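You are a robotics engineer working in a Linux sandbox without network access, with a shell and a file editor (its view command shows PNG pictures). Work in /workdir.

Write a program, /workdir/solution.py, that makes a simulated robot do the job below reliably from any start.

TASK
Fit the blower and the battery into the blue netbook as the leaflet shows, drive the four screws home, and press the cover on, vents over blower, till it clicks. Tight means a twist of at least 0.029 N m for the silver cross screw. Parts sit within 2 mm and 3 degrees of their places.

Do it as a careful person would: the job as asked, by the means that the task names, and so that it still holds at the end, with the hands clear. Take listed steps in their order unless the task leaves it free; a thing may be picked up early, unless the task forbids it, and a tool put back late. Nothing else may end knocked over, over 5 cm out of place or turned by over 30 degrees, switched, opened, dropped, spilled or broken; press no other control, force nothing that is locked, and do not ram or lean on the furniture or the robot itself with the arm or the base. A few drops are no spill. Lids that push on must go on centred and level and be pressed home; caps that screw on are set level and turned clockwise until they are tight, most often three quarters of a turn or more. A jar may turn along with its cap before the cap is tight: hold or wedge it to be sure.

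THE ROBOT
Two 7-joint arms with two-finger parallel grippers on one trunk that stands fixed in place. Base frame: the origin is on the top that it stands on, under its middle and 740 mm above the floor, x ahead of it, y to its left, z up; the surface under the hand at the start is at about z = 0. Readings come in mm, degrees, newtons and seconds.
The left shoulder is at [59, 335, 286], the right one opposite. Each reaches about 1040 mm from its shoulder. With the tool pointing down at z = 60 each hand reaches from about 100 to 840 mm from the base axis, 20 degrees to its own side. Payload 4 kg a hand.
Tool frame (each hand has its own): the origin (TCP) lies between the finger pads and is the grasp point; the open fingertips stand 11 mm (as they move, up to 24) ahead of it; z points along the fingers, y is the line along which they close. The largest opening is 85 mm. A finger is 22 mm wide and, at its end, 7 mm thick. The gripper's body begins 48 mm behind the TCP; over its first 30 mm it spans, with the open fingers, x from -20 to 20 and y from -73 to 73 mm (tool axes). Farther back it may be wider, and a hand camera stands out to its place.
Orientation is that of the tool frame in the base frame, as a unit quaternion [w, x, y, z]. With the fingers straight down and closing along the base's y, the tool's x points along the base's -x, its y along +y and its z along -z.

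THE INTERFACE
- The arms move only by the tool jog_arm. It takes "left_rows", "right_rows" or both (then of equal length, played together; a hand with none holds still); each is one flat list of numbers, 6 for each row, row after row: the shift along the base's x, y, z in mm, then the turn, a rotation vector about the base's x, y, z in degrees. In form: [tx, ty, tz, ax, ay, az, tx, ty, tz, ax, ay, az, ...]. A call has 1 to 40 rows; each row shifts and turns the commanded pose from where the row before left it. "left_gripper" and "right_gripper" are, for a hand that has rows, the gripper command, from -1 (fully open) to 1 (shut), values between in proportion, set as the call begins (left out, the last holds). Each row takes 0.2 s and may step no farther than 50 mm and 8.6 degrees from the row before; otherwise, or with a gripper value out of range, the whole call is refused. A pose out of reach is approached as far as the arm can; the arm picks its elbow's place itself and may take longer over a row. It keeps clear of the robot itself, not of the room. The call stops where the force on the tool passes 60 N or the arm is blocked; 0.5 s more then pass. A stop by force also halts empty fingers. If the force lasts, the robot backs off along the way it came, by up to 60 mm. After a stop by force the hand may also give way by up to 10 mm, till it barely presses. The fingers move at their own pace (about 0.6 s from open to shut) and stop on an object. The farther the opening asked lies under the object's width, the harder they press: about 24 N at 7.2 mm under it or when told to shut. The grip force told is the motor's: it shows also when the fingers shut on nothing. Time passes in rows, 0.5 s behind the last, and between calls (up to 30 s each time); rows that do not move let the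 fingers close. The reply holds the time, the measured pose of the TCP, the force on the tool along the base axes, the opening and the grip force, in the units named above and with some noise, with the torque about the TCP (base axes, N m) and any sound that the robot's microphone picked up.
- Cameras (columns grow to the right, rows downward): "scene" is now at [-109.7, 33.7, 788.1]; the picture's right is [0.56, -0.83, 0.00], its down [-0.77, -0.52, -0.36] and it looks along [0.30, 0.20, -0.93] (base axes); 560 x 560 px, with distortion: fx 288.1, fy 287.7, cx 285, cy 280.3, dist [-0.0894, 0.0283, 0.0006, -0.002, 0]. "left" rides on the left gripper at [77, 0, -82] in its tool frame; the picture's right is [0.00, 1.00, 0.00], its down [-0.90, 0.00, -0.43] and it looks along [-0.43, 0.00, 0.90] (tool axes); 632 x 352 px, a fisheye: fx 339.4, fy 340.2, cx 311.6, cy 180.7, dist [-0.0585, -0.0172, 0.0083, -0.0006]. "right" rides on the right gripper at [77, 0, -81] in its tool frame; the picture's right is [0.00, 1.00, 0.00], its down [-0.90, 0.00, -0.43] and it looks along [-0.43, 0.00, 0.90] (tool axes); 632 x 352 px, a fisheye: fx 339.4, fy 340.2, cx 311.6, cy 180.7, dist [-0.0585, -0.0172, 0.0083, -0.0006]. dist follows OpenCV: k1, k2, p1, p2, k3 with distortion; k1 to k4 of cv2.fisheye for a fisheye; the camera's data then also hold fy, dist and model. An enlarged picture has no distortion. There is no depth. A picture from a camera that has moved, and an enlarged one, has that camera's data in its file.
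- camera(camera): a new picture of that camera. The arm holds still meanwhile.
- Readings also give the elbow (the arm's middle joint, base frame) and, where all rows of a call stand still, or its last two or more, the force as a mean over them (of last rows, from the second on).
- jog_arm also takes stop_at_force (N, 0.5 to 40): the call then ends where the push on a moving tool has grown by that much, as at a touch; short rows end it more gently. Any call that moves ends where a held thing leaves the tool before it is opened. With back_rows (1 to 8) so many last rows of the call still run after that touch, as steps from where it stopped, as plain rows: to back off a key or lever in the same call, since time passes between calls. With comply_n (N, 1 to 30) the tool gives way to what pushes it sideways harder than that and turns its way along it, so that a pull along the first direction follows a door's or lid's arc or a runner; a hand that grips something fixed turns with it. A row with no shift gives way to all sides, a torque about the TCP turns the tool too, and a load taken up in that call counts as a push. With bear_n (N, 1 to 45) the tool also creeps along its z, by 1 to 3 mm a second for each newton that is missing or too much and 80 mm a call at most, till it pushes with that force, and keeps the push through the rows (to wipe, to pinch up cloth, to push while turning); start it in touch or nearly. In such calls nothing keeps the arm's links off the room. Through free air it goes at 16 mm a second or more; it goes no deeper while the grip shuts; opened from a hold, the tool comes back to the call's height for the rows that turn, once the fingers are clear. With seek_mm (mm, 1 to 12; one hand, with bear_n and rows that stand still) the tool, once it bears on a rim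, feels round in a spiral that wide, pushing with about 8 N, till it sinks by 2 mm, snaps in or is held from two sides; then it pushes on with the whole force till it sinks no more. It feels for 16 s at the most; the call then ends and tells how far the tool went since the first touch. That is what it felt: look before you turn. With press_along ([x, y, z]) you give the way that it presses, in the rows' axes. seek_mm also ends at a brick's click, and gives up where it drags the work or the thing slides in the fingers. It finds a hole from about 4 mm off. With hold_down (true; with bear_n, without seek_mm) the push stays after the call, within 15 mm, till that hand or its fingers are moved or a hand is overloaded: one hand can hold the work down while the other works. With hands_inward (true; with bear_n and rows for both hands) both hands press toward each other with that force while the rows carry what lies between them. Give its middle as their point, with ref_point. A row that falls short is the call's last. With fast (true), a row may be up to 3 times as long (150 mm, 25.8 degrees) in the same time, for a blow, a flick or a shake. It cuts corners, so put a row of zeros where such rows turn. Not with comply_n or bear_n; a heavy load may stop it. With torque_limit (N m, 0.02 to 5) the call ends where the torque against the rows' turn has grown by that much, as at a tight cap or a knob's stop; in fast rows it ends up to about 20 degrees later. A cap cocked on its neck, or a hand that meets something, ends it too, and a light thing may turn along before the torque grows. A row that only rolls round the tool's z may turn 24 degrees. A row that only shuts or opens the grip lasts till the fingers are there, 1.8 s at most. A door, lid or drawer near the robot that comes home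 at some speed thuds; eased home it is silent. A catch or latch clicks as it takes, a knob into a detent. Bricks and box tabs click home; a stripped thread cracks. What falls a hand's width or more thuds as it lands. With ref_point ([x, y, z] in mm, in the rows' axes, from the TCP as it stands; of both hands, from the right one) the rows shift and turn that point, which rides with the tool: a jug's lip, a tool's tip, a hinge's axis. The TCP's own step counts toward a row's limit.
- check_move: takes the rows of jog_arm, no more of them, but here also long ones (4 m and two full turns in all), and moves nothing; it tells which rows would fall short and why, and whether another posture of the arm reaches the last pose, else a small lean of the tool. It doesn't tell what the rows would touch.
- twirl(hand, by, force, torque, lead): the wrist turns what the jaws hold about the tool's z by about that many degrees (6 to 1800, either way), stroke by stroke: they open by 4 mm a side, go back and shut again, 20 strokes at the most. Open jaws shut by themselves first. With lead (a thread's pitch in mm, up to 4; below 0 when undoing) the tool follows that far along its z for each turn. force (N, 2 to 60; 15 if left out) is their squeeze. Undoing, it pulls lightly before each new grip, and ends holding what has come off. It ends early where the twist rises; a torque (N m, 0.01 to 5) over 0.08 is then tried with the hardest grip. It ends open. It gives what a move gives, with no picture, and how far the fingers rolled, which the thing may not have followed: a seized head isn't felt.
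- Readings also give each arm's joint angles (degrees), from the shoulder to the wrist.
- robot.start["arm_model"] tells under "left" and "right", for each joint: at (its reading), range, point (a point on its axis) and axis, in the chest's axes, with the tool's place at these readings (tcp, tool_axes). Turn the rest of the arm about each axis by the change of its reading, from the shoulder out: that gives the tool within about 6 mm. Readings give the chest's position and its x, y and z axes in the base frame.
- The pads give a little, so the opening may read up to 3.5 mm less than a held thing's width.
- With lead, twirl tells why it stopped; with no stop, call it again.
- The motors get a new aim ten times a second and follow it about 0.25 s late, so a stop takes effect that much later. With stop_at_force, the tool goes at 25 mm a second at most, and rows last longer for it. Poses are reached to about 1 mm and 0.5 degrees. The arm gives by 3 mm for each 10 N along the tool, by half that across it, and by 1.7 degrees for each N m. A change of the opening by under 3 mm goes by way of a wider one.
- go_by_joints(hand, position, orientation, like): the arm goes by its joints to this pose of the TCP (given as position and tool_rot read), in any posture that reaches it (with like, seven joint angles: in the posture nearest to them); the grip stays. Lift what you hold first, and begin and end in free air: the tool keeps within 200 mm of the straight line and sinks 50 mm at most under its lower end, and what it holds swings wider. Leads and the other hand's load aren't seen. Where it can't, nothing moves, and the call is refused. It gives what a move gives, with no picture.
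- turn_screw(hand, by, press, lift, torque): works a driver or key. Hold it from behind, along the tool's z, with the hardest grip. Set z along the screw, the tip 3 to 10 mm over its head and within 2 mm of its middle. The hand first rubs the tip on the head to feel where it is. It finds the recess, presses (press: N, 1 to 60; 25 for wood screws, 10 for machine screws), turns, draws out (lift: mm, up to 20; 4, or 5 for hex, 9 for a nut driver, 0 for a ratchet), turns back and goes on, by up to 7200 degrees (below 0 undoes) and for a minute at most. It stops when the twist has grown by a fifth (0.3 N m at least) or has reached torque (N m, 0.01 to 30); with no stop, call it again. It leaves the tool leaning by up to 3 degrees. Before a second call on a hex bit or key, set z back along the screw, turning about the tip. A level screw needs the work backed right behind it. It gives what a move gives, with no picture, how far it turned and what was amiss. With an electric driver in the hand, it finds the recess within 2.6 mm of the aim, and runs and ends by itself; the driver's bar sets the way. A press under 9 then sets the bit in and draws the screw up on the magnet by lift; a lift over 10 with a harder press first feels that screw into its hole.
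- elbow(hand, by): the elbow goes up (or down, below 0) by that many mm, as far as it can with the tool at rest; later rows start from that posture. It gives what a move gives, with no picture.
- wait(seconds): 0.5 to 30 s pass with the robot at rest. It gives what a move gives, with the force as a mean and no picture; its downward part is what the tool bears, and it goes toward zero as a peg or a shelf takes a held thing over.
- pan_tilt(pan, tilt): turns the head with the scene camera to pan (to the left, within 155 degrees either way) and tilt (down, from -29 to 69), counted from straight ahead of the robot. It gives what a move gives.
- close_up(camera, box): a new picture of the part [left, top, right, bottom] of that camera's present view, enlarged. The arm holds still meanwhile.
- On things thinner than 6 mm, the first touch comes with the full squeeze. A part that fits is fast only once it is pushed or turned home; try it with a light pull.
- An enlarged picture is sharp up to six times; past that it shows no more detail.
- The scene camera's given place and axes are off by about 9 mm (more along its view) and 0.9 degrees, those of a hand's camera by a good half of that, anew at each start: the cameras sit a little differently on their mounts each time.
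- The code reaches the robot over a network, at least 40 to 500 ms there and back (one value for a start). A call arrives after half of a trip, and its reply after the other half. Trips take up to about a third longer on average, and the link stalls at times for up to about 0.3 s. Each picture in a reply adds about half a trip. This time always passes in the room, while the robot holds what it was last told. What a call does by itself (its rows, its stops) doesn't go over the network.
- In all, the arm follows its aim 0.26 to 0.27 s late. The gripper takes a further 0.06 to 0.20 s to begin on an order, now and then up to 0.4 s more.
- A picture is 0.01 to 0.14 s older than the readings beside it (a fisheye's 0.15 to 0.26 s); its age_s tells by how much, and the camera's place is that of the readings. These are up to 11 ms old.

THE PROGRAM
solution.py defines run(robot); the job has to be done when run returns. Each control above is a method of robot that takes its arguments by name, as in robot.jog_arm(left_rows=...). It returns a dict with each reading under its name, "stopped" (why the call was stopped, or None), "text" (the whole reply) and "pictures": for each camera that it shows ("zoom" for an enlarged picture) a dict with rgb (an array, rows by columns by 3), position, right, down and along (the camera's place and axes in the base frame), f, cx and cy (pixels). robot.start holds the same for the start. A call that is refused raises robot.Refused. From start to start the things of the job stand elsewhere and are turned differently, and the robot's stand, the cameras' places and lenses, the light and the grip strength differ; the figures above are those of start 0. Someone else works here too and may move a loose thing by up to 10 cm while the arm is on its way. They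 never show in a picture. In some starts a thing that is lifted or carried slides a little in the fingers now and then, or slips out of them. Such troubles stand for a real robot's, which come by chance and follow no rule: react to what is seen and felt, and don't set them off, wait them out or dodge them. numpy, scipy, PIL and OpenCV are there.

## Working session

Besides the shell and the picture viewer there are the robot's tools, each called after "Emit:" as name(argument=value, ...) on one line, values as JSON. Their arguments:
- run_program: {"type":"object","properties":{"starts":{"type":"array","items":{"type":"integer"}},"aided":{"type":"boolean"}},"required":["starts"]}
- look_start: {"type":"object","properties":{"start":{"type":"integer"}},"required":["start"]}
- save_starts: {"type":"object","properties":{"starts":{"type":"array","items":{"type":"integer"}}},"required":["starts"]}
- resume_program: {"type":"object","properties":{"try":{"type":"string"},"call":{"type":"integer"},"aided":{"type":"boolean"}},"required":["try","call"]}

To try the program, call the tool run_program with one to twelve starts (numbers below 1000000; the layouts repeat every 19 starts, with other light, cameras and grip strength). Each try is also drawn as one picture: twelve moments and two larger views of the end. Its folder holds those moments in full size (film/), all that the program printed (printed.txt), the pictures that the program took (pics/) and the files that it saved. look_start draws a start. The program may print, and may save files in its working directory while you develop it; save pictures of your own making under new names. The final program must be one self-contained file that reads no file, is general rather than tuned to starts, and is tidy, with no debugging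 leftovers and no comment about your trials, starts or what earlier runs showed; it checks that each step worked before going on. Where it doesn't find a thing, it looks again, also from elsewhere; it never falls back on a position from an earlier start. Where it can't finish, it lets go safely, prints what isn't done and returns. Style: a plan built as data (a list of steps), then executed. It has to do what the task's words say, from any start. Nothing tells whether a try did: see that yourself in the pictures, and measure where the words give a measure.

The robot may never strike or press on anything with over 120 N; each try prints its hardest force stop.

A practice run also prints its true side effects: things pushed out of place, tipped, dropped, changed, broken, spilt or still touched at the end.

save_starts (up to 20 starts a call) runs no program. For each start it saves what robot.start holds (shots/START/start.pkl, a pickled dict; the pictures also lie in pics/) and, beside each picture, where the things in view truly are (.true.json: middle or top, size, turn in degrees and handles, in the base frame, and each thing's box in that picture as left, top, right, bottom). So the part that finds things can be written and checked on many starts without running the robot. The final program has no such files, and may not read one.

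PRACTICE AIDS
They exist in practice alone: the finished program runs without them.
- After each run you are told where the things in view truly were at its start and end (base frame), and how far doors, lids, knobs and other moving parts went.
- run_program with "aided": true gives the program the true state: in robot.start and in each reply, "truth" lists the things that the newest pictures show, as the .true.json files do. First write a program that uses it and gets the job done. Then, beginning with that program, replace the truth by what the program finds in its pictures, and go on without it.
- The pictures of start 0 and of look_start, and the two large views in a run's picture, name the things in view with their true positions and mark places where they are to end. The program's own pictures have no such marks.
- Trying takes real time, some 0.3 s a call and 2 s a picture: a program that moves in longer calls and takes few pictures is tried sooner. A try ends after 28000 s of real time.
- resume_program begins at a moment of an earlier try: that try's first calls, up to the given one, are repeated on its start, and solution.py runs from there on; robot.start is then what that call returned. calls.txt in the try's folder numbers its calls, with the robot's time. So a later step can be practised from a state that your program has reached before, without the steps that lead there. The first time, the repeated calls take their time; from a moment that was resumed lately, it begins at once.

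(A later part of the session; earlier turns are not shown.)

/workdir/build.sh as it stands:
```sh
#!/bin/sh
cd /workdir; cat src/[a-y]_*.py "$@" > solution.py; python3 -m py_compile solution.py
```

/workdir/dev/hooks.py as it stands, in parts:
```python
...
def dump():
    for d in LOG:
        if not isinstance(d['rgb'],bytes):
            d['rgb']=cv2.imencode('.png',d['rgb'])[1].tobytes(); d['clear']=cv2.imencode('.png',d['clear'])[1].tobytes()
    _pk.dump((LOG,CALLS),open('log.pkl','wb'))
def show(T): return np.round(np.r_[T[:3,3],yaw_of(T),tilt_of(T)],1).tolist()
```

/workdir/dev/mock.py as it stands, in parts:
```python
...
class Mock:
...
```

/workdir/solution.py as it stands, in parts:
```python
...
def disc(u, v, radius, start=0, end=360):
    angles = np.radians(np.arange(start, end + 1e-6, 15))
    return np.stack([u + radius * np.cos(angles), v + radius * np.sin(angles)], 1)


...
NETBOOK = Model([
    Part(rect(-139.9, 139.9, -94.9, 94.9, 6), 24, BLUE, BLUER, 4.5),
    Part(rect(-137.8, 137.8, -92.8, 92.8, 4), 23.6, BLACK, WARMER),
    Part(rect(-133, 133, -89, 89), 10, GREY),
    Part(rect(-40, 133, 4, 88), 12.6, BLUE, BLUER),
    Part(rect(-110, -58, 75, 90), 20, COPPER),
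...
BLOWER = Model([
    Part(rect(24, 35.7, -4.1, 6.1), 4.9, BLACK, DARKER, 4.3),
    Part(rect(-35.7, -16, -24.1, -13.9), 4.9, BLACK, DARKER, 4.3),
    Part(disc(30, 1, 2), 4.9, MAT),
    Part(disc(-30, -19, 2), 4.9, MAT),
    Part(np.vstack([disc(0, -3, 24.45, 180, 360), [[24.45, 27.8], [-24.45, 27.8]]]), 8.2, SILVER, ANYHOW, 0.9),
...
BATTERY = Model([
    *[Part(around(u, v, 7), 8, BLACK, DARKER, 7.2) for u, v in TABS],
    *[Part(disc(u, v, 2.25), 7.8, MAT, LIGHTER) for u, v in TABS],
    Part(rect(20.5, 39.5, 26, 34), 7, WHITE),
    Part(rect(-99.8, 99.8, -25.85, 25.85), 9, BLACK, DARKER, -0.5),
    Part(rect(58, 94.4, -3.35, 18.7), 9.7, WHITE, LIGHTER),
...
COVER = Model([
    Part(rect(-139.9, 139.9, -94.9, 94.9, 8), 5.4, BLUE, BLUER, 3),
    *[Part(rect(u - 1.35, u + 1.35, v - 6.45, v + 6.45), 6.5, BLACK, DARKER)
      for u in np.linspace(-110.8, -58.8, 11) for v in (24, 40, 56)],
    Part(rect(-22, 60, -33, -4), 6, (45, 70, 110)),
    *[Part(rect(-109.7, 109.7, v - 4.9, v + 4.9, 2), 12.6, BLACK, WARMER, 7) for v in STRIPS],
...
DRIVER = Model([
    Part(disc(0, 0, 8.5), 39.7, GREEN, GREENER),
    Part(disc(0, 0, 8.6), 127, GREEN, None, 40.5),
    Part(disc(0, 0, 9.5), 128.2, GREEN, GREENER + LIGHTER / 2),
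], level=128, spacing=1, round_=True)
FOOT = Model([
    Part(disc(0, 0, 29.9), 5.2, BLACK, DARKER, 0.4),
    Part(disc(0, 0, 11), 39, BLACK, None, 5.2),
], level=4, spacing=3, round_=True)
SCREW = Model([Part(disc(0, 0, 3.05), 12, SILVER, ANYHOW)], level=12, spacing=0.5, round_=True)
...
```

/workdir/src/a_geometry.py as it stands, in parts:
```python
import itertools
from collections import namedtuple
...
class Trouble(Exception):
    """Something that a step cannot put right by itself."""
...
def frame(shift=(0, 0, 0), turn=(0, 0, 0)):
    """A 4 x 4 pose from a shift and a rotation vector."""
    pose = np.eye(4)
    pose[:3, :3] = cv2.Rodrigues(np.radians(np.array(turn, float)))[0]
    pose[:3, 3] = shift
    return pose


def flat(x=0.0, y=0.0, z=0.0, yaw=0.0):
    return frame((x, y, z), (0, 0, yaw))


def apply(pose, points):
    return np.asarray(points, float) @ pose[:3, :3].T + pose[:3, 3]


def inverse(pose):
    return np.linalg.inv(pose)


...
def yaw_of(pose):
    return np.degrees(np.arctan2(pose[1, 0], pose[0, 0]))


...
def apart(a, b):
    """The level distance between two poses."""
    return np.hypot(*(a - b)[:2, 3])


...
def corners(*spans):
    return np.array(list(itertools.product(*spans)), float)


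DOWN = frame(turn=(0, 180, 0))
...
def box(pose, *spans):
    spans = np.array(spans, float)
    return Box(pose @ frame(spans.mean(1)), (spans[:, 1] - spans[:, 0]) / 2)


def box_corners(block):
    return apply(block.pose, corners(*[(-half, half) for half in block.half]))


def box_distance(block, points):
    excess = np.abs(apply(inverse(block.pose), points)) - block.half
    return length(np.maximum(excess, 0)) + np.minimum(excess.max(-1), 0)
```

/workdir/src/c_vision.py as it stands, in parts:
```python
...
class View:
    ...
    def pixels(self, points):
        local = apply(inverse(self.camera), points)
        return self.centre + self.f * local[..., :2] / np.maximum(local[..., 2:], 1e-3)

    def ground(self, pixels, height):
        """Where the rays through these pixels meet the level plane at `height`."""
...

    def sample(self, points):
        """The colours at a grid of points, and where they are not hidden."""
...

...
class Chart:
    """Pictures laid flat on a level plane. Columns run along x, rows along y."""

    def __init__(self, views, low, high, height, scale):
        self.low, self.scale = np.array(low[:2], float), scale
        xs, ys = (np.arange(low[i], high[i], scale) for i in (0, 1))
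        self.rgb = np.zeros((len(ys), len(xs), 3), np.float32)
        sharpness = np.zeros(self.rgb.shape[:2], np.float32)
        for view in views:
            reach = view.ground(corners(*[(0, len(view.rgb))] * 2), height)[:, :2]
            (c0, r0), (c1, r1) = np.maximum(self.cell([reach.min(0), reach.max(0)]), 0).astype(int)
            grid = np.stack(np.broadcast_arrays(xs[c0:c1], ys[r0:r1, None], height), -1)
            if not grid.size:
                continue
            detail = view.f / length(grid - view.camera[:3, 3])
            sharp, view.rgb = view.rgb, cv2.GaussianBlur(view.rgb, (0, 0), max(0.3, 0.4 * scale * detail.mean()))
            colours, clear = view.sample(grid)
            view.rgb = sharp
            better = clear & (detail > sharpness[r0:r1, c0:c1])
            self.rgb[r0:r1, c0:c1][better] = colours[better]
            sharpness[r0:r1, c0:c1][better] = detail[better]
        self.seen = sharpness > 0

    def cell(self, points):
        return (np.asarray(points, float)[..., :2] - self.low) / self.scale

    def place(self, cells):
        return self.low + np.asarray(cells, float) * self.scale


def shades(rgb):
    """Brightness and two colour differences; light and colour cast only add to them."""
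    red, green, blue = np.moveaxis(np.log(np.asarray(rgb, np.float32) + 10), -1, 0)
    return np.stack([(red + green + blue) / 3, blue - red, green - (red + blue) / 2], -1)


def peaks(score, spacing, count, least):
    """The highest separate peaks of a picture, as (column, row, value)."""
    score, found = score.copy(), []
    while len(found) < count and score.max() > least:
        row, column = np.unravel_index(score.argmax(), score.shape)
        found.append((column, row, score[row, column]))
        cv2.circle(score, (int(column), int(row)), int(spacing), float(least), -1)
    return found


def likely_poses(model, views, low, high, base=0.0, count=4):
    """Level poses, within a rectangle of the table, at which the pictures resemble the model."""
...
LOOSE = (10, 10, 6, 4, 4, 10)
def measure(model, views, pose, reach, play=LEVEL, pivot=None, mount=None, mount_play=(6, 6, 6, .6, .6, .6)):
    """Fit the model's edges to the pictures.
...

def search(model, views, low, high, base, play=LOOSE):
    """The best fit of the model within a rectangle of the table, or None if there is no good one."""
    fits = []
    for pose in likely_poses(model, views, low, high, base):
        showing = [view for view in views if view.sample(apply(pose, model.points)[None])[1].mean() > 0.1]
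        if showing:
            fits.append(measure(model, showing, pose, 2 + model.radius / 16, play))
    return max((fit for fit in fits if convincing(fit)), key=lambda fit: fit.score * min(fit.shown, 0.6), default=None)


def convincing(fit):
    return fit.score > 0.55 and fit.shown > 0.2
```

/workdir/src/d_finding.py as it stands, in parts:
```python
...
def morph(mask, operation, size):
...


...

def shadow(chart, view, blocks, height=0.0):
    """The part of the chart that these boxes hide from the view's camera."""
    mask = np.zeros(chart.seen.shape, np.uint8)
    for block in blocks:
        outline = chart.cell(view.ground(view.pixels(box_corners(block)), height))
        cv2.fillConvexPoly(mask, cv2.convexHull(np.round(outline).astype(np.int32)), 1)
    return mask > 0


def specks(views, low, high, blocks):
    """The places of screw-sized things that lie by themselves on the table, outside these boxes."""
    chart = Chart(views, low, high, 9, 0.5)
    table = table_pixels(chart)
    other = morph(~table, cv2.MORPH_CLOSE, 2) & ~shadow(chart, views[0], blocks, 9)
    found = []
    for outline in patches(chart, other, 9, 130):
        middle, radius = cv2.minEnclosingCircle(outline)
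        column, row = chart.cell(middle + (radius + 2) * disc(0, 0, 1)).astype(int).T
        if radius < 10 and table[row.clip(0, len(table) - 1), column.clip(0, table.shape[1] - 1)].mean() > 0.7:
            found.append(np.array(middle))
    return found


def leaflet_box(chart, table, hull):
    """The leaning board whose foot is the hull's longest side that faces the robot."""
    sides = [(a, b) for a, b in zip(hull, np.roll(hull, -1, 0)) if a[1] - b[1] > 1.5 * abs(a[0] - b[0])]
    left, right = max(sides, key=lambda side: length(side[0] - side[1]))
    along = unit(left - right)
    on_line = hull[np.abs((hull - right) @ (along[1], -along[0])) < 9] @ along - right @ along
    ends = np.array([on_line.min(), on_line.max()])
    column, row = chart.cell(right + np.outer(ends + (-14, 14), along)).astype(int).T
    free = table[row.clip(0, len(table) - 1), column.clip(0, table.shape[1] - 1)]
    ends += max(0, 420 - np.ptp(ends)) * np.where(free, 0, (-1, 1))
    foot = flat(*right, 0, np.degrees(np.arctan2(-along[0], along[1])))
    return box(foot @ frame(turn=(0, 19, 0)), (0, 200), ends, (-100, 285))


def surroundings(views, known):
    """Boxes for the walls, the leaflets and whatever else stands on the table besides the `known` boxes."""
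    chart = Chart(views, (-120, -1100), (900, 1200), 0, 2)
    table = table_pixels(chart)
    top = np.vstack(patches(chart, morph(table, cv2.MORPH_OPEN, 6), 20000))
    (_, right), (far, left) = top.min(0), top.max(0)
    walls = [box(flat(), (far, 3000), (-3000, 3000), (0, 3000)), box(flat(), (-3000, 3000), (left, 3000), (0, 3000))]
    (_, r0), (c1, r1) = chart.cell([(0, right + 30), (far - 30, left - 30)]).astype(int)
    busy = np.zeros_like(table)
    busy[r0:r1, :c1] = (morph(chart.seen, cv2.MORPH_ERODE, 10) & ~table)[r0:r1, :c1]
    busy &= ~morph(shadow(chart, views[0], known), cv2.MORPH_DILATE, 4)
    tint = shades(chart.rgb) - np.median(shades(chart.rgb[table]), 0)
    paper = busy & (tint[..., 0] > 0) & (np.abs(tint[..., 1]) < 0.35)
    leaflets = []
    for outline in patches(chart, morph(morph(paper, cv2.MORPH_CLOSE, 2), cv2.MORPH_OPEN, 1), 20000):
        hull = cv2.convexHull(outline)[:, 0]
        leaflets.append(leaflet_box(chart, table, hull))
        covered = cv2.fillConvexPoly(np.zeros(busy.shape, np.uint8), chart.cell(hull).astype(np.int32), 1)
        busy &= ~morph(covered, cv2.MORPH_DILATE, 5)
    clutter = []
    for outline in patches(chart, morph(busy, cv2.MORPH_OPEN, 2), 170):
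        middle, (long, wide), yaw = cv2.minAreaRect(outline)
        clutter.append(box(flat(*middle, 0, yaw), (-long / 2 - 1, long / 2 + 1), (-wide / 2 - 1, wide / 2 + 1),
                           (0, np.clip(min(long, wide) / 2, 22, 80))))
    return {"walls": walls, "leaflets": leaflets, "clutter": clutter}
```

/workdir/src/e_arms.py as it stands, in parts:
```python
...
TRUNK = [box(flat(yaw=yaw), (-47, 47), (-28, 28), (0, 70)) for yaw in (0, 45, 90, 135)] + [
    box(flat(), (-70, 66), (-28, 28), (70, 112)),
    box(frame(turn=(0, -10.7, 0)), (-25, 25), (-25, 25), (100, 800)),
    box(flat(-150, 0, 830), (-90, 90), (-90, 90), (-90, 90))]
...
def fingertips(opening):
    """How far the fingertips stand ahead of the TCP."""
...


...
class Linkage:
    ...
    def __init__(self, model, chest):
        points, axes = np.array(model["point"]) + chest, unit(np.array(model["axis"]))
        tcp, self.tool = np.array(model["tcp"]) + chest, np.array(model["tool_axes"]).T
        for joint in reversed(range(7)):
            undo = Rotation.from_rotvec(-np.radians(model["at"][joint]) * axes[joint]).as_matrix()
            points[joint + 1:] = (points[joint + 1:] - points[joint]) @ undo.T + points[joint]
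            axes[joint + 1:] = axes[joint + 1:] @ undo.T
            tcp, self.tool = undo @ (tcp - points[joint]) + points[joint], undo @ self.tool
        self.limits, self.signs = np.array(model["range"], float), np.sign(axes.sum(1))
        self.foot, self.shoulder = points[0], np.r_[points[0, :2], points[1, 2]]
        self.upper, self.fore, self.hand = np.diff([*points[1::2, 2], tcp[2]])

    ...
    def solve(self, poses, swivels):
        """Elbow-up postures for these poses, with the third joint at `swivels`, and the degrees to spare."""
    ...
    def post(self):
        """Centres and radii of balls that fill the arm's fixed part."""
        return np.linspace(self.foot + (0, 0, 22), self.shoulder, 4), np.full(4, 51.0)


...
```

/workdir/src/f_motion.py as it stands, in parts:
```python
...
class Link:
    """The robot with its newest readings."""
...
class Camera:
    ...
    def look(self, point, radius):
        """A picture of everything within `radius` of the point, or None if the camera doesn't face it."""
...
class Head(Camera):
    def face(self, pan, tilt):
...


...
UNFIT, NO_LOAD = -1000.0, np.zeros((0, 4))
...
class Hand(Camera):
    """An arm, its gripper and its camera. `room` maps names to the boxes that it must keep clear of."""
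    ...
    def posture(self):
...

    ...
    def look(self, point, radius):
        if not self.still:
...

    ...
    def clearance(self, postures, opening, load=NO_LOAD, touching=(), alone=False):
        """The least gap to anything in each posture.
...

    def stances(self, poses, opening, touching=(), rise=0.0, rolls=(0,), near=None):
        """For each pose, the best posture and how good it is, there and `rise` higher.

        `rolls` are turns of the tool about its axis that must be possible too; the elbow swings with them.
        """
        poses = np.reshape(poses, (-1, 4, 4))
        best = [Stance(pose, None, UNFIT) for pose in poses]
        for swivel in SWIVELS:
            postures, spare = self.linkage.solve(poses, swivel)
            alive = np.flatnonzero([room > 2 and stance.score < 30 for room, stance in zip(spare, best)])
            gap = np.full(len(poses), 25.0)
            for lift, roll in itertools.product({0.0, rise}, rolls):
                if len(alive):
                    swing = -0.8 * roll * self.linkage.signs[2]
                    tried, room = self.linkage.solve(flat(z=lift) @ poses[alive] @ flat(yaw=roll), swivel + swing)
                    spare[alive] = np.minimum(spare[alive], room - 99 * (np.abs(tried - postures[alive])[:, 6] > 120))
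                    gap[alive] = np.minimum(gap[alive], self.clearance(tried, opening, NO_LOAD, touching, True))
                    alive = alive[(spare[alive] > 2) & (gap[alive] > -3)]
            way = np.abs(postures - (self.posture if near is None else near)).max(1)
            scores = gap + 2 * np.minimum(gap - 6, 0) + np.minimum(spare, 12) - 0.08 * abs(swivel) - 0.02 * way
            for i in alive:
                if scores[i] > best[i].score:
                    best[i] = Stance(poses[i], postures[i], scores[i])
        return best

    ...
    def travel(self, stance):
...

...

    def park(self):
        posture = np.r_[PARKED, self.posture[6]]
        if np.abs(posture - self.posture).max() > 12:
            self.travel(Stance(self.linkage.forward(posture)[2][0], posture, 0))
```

View /tmp/a.png

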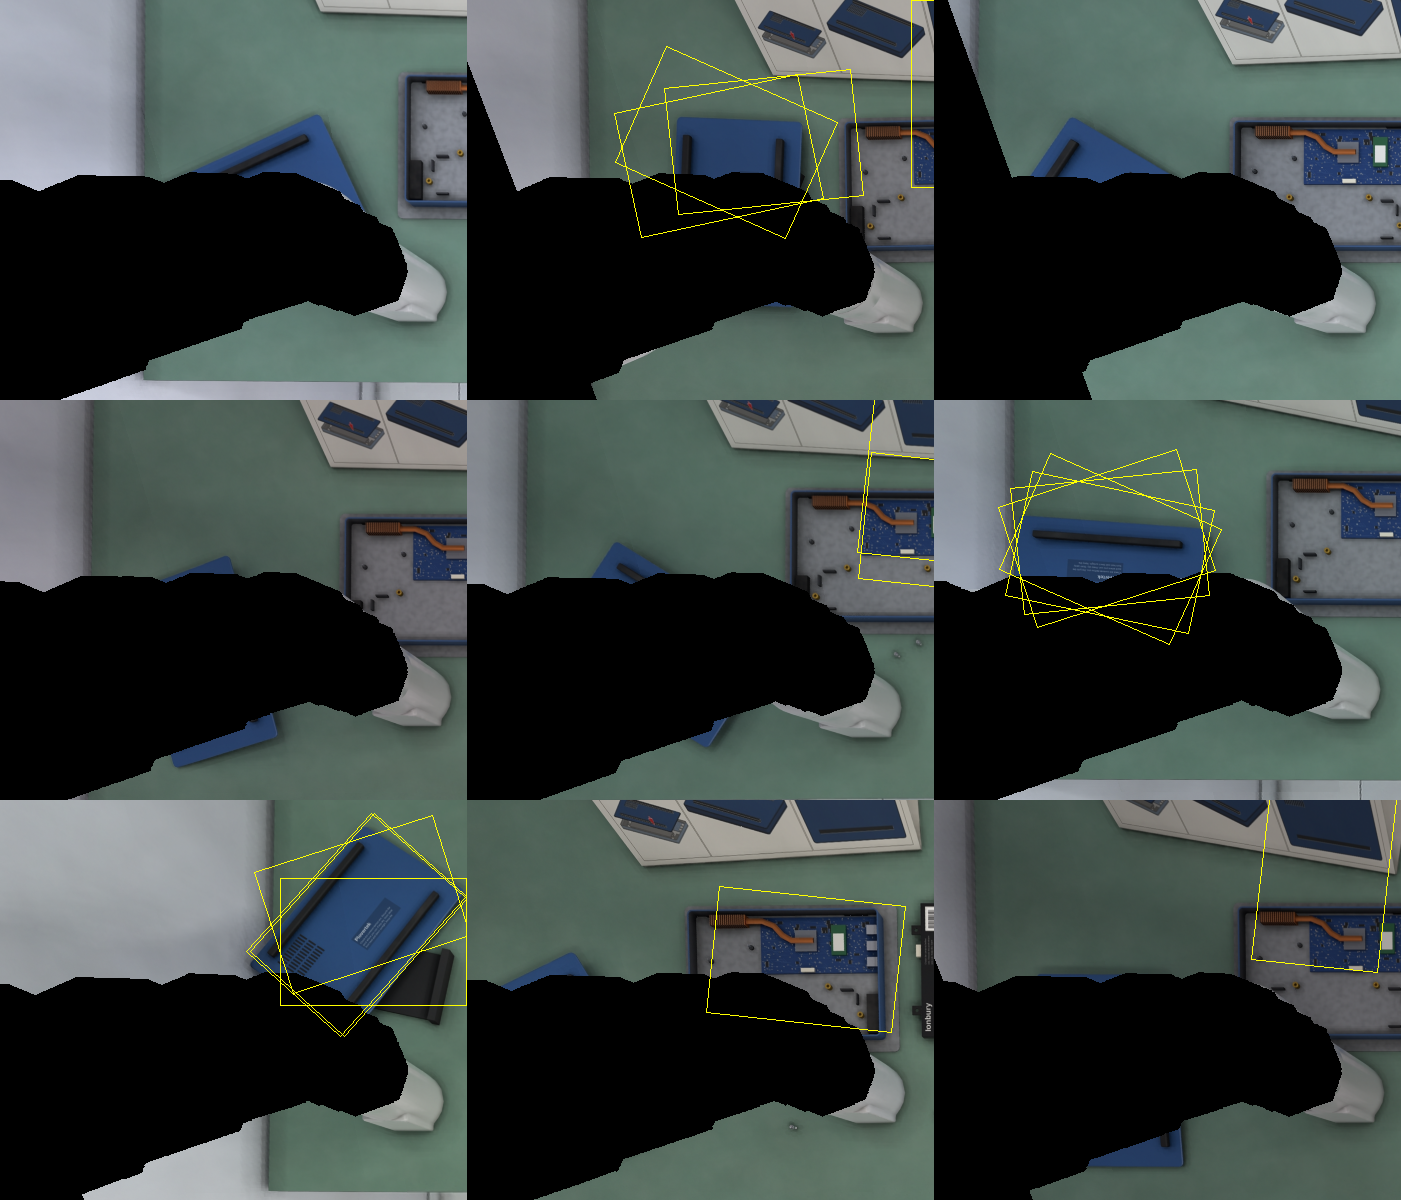

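```bash
cd /workdir; python3 - <<'E'
s=open('src/e_arms.py').read()
s=s.replace("self.foot, self.shoulder = points[0], np.r_[points[0, :2], points[1, 2]]","self.shoulder = np.r_[points[0, :2], points[1, 2]]")
s=s.replace("return np.linspace(self.foot + (0, 0, 22), self.shoulder, 4), np.full(4, 51.0)","return np.linspace(self.shoulder * (1, 1, 0.05), self.shoulder, 8), np.full(8, 51.0)")
open('src/e_arms.py','w').write(s)

s=open('src/c_vision.py').read()
s=s.replace('''    """Pictures laid flat on a level plane. Columns run along x, rows along y."""''','''    """Pictures laid flat on a level plane. Columns run along x, rows along y.

    Where pictures overlap the sharpest counts, but the first picture's camera goes before others.
    """''')
s=s.replace('''        sharpness = np.zeros(self.rgb.shape[:2], np.float32)
        for view in views:
''','''        self.views, self.height, self.source = views, height, np.full(self.rgb.shape[:2], -1)
        sharpness = np.zeros(self.rgb.shape[:2], np.float32)
        for index, view in enumerate(views):
''')
s=s.replace('''            view.rgb = sharp
''','''            view.rgb = sharp
            detail += 100 * (view.mount is views[0].mount)
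''')
s=s.replace('''            sharpness[r0:r1, c0:c1][better] = detail[better]
''','''            sharpness[r0:r1, c0:c1][better] = detail[better]
            self.source[r0:r1, c0:c1][better] = index
''')
s=s.replace('''        return self.low + np.asarray(cells, float) * self.scale
''','''        return self.low + np.asarray(cells, float) * self.scale

    def at(self, mask, points):
        column, row = np.moveaxis(np.clip(self.cell(points), 0, np.array(mask.shape[::-1]) - 1).astype(int), -1, 0)
        return mask[row, column]

    def filled(self, outline):
        hull = cv2.convexHull(np.round(self.cell(outline)).astype(np.int32))
        return cv2.fillConvexPoly(np.zeros(self.seen.shape, np.uint8), hull, 1) > 0

    def shadow(self, blocks):
        """The part of the chart in which these boxes show."""
        mask = np.zeros_like(self.seen)
        for index in np.unique(self.source[self.seen]):
            view, part = self.views[index], self.source == index
            for block in blocks:
                mask |= part & self.filled(view.ground(view.pixels(box_corners(block)), self.height))
        return mask
''')
i=s.index("def search(")
s=s[:i]+'''def convincing(fit):
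    return fit.score > 0.6 and fit.shown > 0.2


def fit_lying(model, views, pose, reach):
    """Fit a thing that most likely lies level at the pose's height, but may not."""
    level = measure(model, views, flat(*pose[:3, 3], yaw_of(pose)), reach)
    if model.round or level.score > 0.93:
        return level
    loose = max((measure(model, views, start, reach, LOOSE) for start in (pose, level.pose)), key=lambda fit: fit.score)
    return loose if loose.score > level.score + 0.04 else level


def search(model, views, low, high, base):
    """The best fit of the model within a rectangle of the table, or None if there is no good one."""
    fits = []
    for pose in likely_poses(model, views, low, high, base):
        showing = [view for view in views if view.sample(apply(pose, model.points)[None])[1].mean() > 0.1]
        if showing:
            fits.append(fit_lying(model, showing, pose, 2 + model.radius / 16))
            if fits[-1].score > 0.9 and fits[-1].shown > 0.8:
                break
    return max(filter(convincing, fits), key=lambda fit: fit.score * min(fit.shown, 0.6), default=None)
'''
open('src/c_vision.py','w').write(s)

s=open('src/d_finding.py').read()
i=s.index("def shadow("); j=s.index("def specks(")
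s=s[:i]+s[j:]
s=s.replace("~shadow(chart, views[0], blocks, 9)","~chart.shadow(blocks)").replace("shadow(chart, views[0], known)","chart.shadow(known)")
s=s.replace('''        column, row = chart.cell(middle + (radius + 2) * disc(0, 0, 1)).astype(int).T
        if radius < 10 and table[row.clip(0, len(table) - 1), column.clip(0, table.shape[1] - 1)].mean() > 0.7:
''','''        if radius < 10 and chart.at(table, disc(*middle, radius + 2)).mean() > 0.7:
''')
s=s.replace('''    column, row = chart.cell(right + np.outer(ends + (-14, 14), along)).astype(int).T
    free = table[row.clip(0, len(table) - 1), column.clip(0, table.shape[1] - 1)]
''','''    free = chart.at(table, right + np.outer(ends + (-14, 14), along))
''')
s=s.replace('''        covered = cv2.fillConvexPoly(np.zeros(busy.shape, np.uint8), chart.cell(hull).astype(np.int32), 1)
        busy &= ~morph(covered, cv2.MORPH_DILATE, 5)
''','''        busy &= ~morph(chart.filled(hull), cv2.MORPH_DILATE, 5)
''')
open('src/d_finding.py','w').write(s)

s=open('src/f_motion.py').read()
s=s.replace('''    def park(self):''','''    def face(self, point, distance, slant=0, yaws=range(0, 360, 15), roll=None):
        """Bring the camera `distance` from the point, `slant` degrees from straight above it, with a free view.

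        `roll` is an angle wished for the last joint.
        """
        poses, costs = [], []
        for farther, ahead, off, yaw in itertools.product((0, 50, 120), (10, 25), (0, -12, 12, 25), yaws):
            pose = flat(*point, yaw) @ DOWN @ frame(turn=(0, -slant - off, 0)) @ flat(z=-distance - farther)
            poses.append(pose @ frame(turn=(0, ahead, 0)) @ inverse(self.eye))
            costs.append(0.1 * farther + 0.8 * abs(off))
        poses, costs = np.array(poses), np.array(costs)
        rays = np.linspace(point, (poses @ self.eye)[:, :3, 3], 16)[2:]
        blocks = [block for blocks in self.room.values() for block in blocks if box_distance(block, point) > 4]
        blocked = np.min([box_distance(block, rays) for block in blocks], (0, 1)) < 5
        costs += 25 * blocked
        if roll is not None:
            costs += 0.25 * np.abs(self.linkage.solve(poses, 0)[0][:, 6] - roll)
        for most in (5, 15, np.inf):
            tried = np.flatnonzero(costs <= costs.min() + most)
            stance = self.stance(poses[tried], self.opening, costs[tried], load=self.load)
            if stance.score > 28 - costs.min() - most:
                break
        if stance.posture is None:
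            raise Trouble(f"the {self.side} hand can't get a view of {np.round(point[:2])}")
        self.travel(stance)

    def park(self):''')
s=s.replace("def stances(self, poses, opening, touching=(),","def stances(self, poses, opening, load=NO_LOAD, touching=(),")
s=s.replace("self.clearance(tried, opening, NO_LOAD, touching, True))","self.clearance(tried, opening, load, touching, True))")
open('src/f_motion.py','w').write(s)
E
cat > src/g_bench.py <<'E'


# ---------------------------------------------------------------- the things of the job

def hold(point, yaw, lean, width, by_corner=False):
    """The tool's pose in a thing's axes: fingertips no lower than `point`, leaning about the closing line."""
    along = np.clip(lean, -9.5, 9.5) * by_corner
    lift = (11 - abs(along)) * np.sin(np.radians(abs(lean)))
    return flat(*point, yaw) @ DOWN @ frame((0, 0, -lift), (0, lean, 0)) @ frame((along, 0, -fingertips(width)))


def leans(step, most):
    return sorted(range(-most, most + 1, step), key=abs)


class Thing:
    """A thing on the table. `bodies` are the spans of boxes that fill it, `base` is its usual height.

    It is gripped across `width`. Each of its `holds` is a cost and tool poses that come to the same.
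    """

    def __init__(self, name, model, bodies, base=0.0, width=0.0, holds=(), rise=30.0):
        self.name, self.model, self.bodies, self.base = name, model, bodies, base
        self.width, self.holds, self.rise = width, holds, rise
        self.pose, self.seat = None, None

    @property
    def middle(self):
        return apply(self.pose, (0, 0, self.model.level))

    def blocks(self, pose):
        return [box(pose, *spans) for spans in self.bodies]

    def balls(self, pose):
        """Balls that fill the thing at this pose."""
        balls = []
        for block in self.blocks(pose):
            radius = block.half.min()
            stations = [np.linspace(radius - half, half - radius, int((half - radius) / 11) + 2 - (half == radius))
                        for half in block.half]
            balls += [(*centre, radius) for centre in apply(block.pose, corners(*stations))]
        return np.array(balls)


def things_of_the_job():
    ways = range(0, 360, 15)
    return [
        Thing("netbook", NETBOOK, [((-141, 141), (-96, 96), (0, 27))]),
        Thing("blower", BLOWER, [((-36, 36), (-28, 28), (0, 9))], 0, 49,
              [(0.4 * abs(lean), [hold((0, 17.5, 2.5), yaw, lean, 49)]) for lean in leans(8, 16) for yaw in (90, 270)]),
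        Thing("battery", BATTERY, [((-114, 114), (-26, 40), (0, 10))], 12, 52,
              [(0.4 * abs(lean), [hold((0, 0, 1), yaw, lean, 52)]) for lean in leans(10, 20) for yaw in (0, 180)]),
        Thing("cover", COVER, [((-140, 140), (-95, 95), (0, 14))], 16, 10,
              [(0.4 * abs(lean), [hold((0, v, 6.8), yaw, lean, 10)])
               for lean in leans(10, 20) for v in STRIPS for yaw in (0, 180)]),
        Thing("foot", FOOT, [((-30, 30), (-30, 30), (0, 6)), ((-11, 11), (-11, 11), (0, 39))]),
        Thing("screwdriver", DRIVER, [((-11, 11), (-11, 11), (34, 128)), ((-3, 3), (-3, 3), (0, 34))], 6, 21.5,
              [(0, [hold((0, 0, 81.6), yaw, 0, 21) for yaw in ways])], rise=58)]


def new_screw(number):
    return Thing(f"screw {number}", SCREW, [((-3.5, 3.5), (-3.5, 3.5), (0, 12))], 0, 7,
                 [(0.4 * abs(lean), [hold((0, 0, 6), yaw, lean, 7, True) for yaw in range(0, 360, 15)])
                  for lean in leans(10, 30)], rise=25)


WORK_LOW, WORK_HIGH = (-60, -620), (540, 950)


class Bench:
    """The robot at its table, and what it knows of the things there."""

    def __init__(self, robot):
        self.link, self.hands = Link(robot), {}
        self.room = {"table": [box(flat(), (-2000, 2000), (-2000, 2000), (-100, 0))], "trunk": TRUNK}
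        for side in ("right", "left"):
            self.hands[side] = Hand(self.link, side, self.hands, self.room)
        self.head = Head(self.link, "scene", self.hands)
        self.things = {thing.name: thing for thing in things_of_the_job()}
        self.netbook, self.blower, self.battery, self.cover, self.foot, self.driver = self.things.values()
        self.screws, self.numbers = [], itertools.count(1)
        self.overview, self.hand, self.held = [], None, None

    def note(self, thing, pose, seat=None):
        """Remember where a thing is. `seat` is its pose in the netbook, once it is fitted there."""
        thing.pose, thing.seat = pose, seat
        self.room[thing.name] = thing.blocks(pose)
        if thing is self.netbook:
            for part in self.things.values():
                if part.seat is not None:
                    self.note(part, pose @ part.seat, part.seat)

    def note_screw(self, pose):
        """The loose screw at this pose, be it known or new."""
        screw = next((screw for screw in self.screws if apart(screw.pose, pose) < 7), None)
        if screw is None:
            screw = new_screw(next(self.numbers))
            self.screws.append(screw)
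        self.note(screw, pose)
        return screw

    def forget(self, screw):
        self.screws.remove(screw)
        self.room.pop(screw.name, None)

    def park(self):
        """Both arms out of the way. One may have to wait for the other."""
        for hand in self.hands.values():
            with contextlib.suppress(Trouble):
                hand.park()
        for hand in self.hands.values():
            hand.park()

    def use(self, hand):
        """Let this hand work, with the other one parked."""
        for other in self.hands.values():
            if other is not hand:
                other.park()
        self.hand = hand
        if not hand.calibrated:
            self.calibrate(hand)
        return hand

    # -- seeing the whole table

    def survey(self):
        """Pictures of the whole table: from the head, and from each hand where its arm hides the table."""
        self.park()
        self.head.face(0, 69)
        views = [self.head.look((330, y, 0), 400) for y in (0, -620, 620)]
        views += [self.head.look((x, y, 0), 150) for y in range(-560, 841, 280) for x in (85, 365)]
        self.overview = list(filter(None, views))
        if "walls" not in self.room:
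            self.room.update(surroundings(self.overview, []))
        left_wall = box_corners(self.room["walls"][1])[:, 1].min()
        for hand, y in zip(self.hands.values(), (-460, np.clip(left_wall - 330, 300, 620))):
            hand.face((170, y, 0), 450, yaws=(-15, 0, 15, 165, 180, 195))
            views = [hand.look((130, y + dy, 0), radius) for dy, radius in ((0, 330), (-150, 160), (130, 160))]
            self.overview += filter(None, views)
            hand.park()

    def find_things(self, low=WORK_LOW, high=WORK_HIGH):
        """Find the loose things and all obstacles in the survey's pictures."""
        for thing in (self.blower, self.battery, self.cover, self.foot):
            if thing.seat is None and not (self.held and self.held.thing is thing):
                fit = search(thing.model, self.overview, low, high, thing.base)
                if fit:
                    self.note(thing, fit.pose)
        if self.foot.pose is not None and self.driver.pose is None:
            self.note(self.driver, flat(*self.foot.pose[:2, 3], self.driver.base))
        known = [block for thing in self.things.values() for block in self.room.get(thing.name, ())]
        known.append(box(self.netbook.pose, (-165, 165), (-115, 115), (0, 3)))
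        self.room.update(surroundings(self.overview, known))
        for screw in list(self.screws):
            self.forget(screw)
        for spot in specks(self.overview, low, high, known):
            self.note_screw(flat(*spot))

    def find_netbook(self):
        fit = search(NETBOOK, self.overview, WORK_LOW, WORK_HIGH, 0)
        if fit is None:
            raise Trouble("the netbook is not in sight")
        self.note(self.netbook, flat(*fit.pose[:2, 3], 0, yaw_of(fit.pose)))

    def calibrate(self, hand):
        """Learn how the hand's camera sits on its mount, from views of the netbook with the wrist rolled."""
        for _ in range(3):
            views, way = [], -1 if hand.posture[6] < 0 else 1
            for distance, slant, roll in ((200, 20, 120), (290, 0, 40), (190, 25, -40), (230, -15, -120)):
                hand.face(self.netbook.middle, distance, slant, roll=way * roll)
                views.append(hand.look(self.netbook.middle, 190))
                if len(views) == 1:
                    self.track_netbook([hand.look(self.netbook.middle, 290)], 130)
            fit = measure(NETBOOK, views, self.netbook.pose, 9, (10, 10, 1, 0, 0, 5), mount=hand.mount)
            if fit.score > 0.75:
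                hand.calibrated = True
                return self.note(self.netbook, flat(*fit.pose[:2, 3], 0, yaw_of(fit.pose)))
            hand.mount[:] = 0
        raise Trouble(f"the {hand.side} camera's pictures of the netbook don't agree")

    def calibrate_head(self):
        """Correct the head camera so that it sees the netbook where a hand has measured it."""
        views = [view for view in self.overview if view.mount is self.head.mount]
        seen = search(NETBOOK, views, self.netbook.middle[:2] - 40, self.netbook.middle[:2] + 40, 0)
        if seen:
            self.head.mount[:3] += (self.netbook.pose - seen.pose)[:3, 3] @ self.head.carrier[:3, :3]
            measure(NETBOOK, views, self.netbook.pose, 6, np.zeros(6), mount=self.head.mount)

    def track_netbook(self, views, radius):
        middle = self.netbook.middle[:2]
        fit = search(NETBOOK, views, middle - radius, middle + radius, 0)
        if fit:
            self.note(self.netbook, flat(*fit.pose[:2, 3], 0, yaw_of(fit.pose)))

    def look_round(self):
        for hand in self.hands.values():
            with contextlib.suppress(Trouble):
                hand.lift(70)
        self.survey()
        self.find_netbook()
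        self.find_things()
        self.use(self.hands["right"])
        self.calibrate_head()
        self.find_things()
E
sed -i 's/^import itertools/import contextlib\nimport itertools/' src/a_geometry.py
cat > dev/x3.py <<'E'

def run(robot):
    TRUTH[0]=robot.start.get('truth'); T0=TRUTH[0]
    b=Bench(robot)
    try:
        b.look_round()
        print('t',b.link.now['t'],{k:show(t.pose) if t.pose is not None else None for k,t in b.things.items()},[s.pose[:2,3].round().tolist() for s in b.screws])
    finally:
        dump(); _pk.dump((T0,{k:[tuple(x) for x in v] for k,v in b.room.items()},{k:c.mount for k,c in {**b.hands,'scene':b.head}.items()},[v.index for v in b.overview]),open('state.pkl','wb'))
E
./build.sh dev/hooks.py dev/x3.py; cd dev; cat > m1.py <<'E'
import sys,time; sys.path.insert(0,'/workdir')
import solution as S, numpy as np
from mock import Mock
for n in map(int,sys.argv[1:]):
    r=Mock(n,S); b=S.Bench(r); b.park(); t=time.time()
    for h,y in zip(b.hands.values(),(-460,560)):
        h.face((170,y,0),450,yaws=(-15,0,15,165,180,195)); print(h.posture.round(),(h.pose@h.eye)[:3,3].round(),time.time()-t); h.park()
    h=b.hands['right']
    for d,s,roll in ((200, 20, 120), (290, 0, 40), (190, 25, -40), (230, -15, -120)):
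        h.face(np.array([235,350,16.]),d,s,roll=roll); print(h.posture.round(),(h.pose@h.eye)[:3,3].round(),time.time()-t)
E
python3 m1.py 4
```

```text
[-90. -22.   0. 114. -10.  90. 106.] [ 170. -460.  450.] 0.024954557418823242
[ -45.   11.    0.   93.   12.   98. -150.] [170. 560. 450.] 0.05533194541931152
[ 78.  61.   0.  37.   8.  75. 131.] [176. 316. 204.] 0.10912680625915527
[70. 45.  0. 57. -6. 70. 36.] [235. 350. 306.] 1.4652996063232422
[ 75.  69.   0.  26.  -0.  86. -45.] [305. 390. 188.] 1.5062205791473389
[ 67.  38.   0. 105.  87. -14. -69.] [235. 290. 238.] 1.5668063163757324
```

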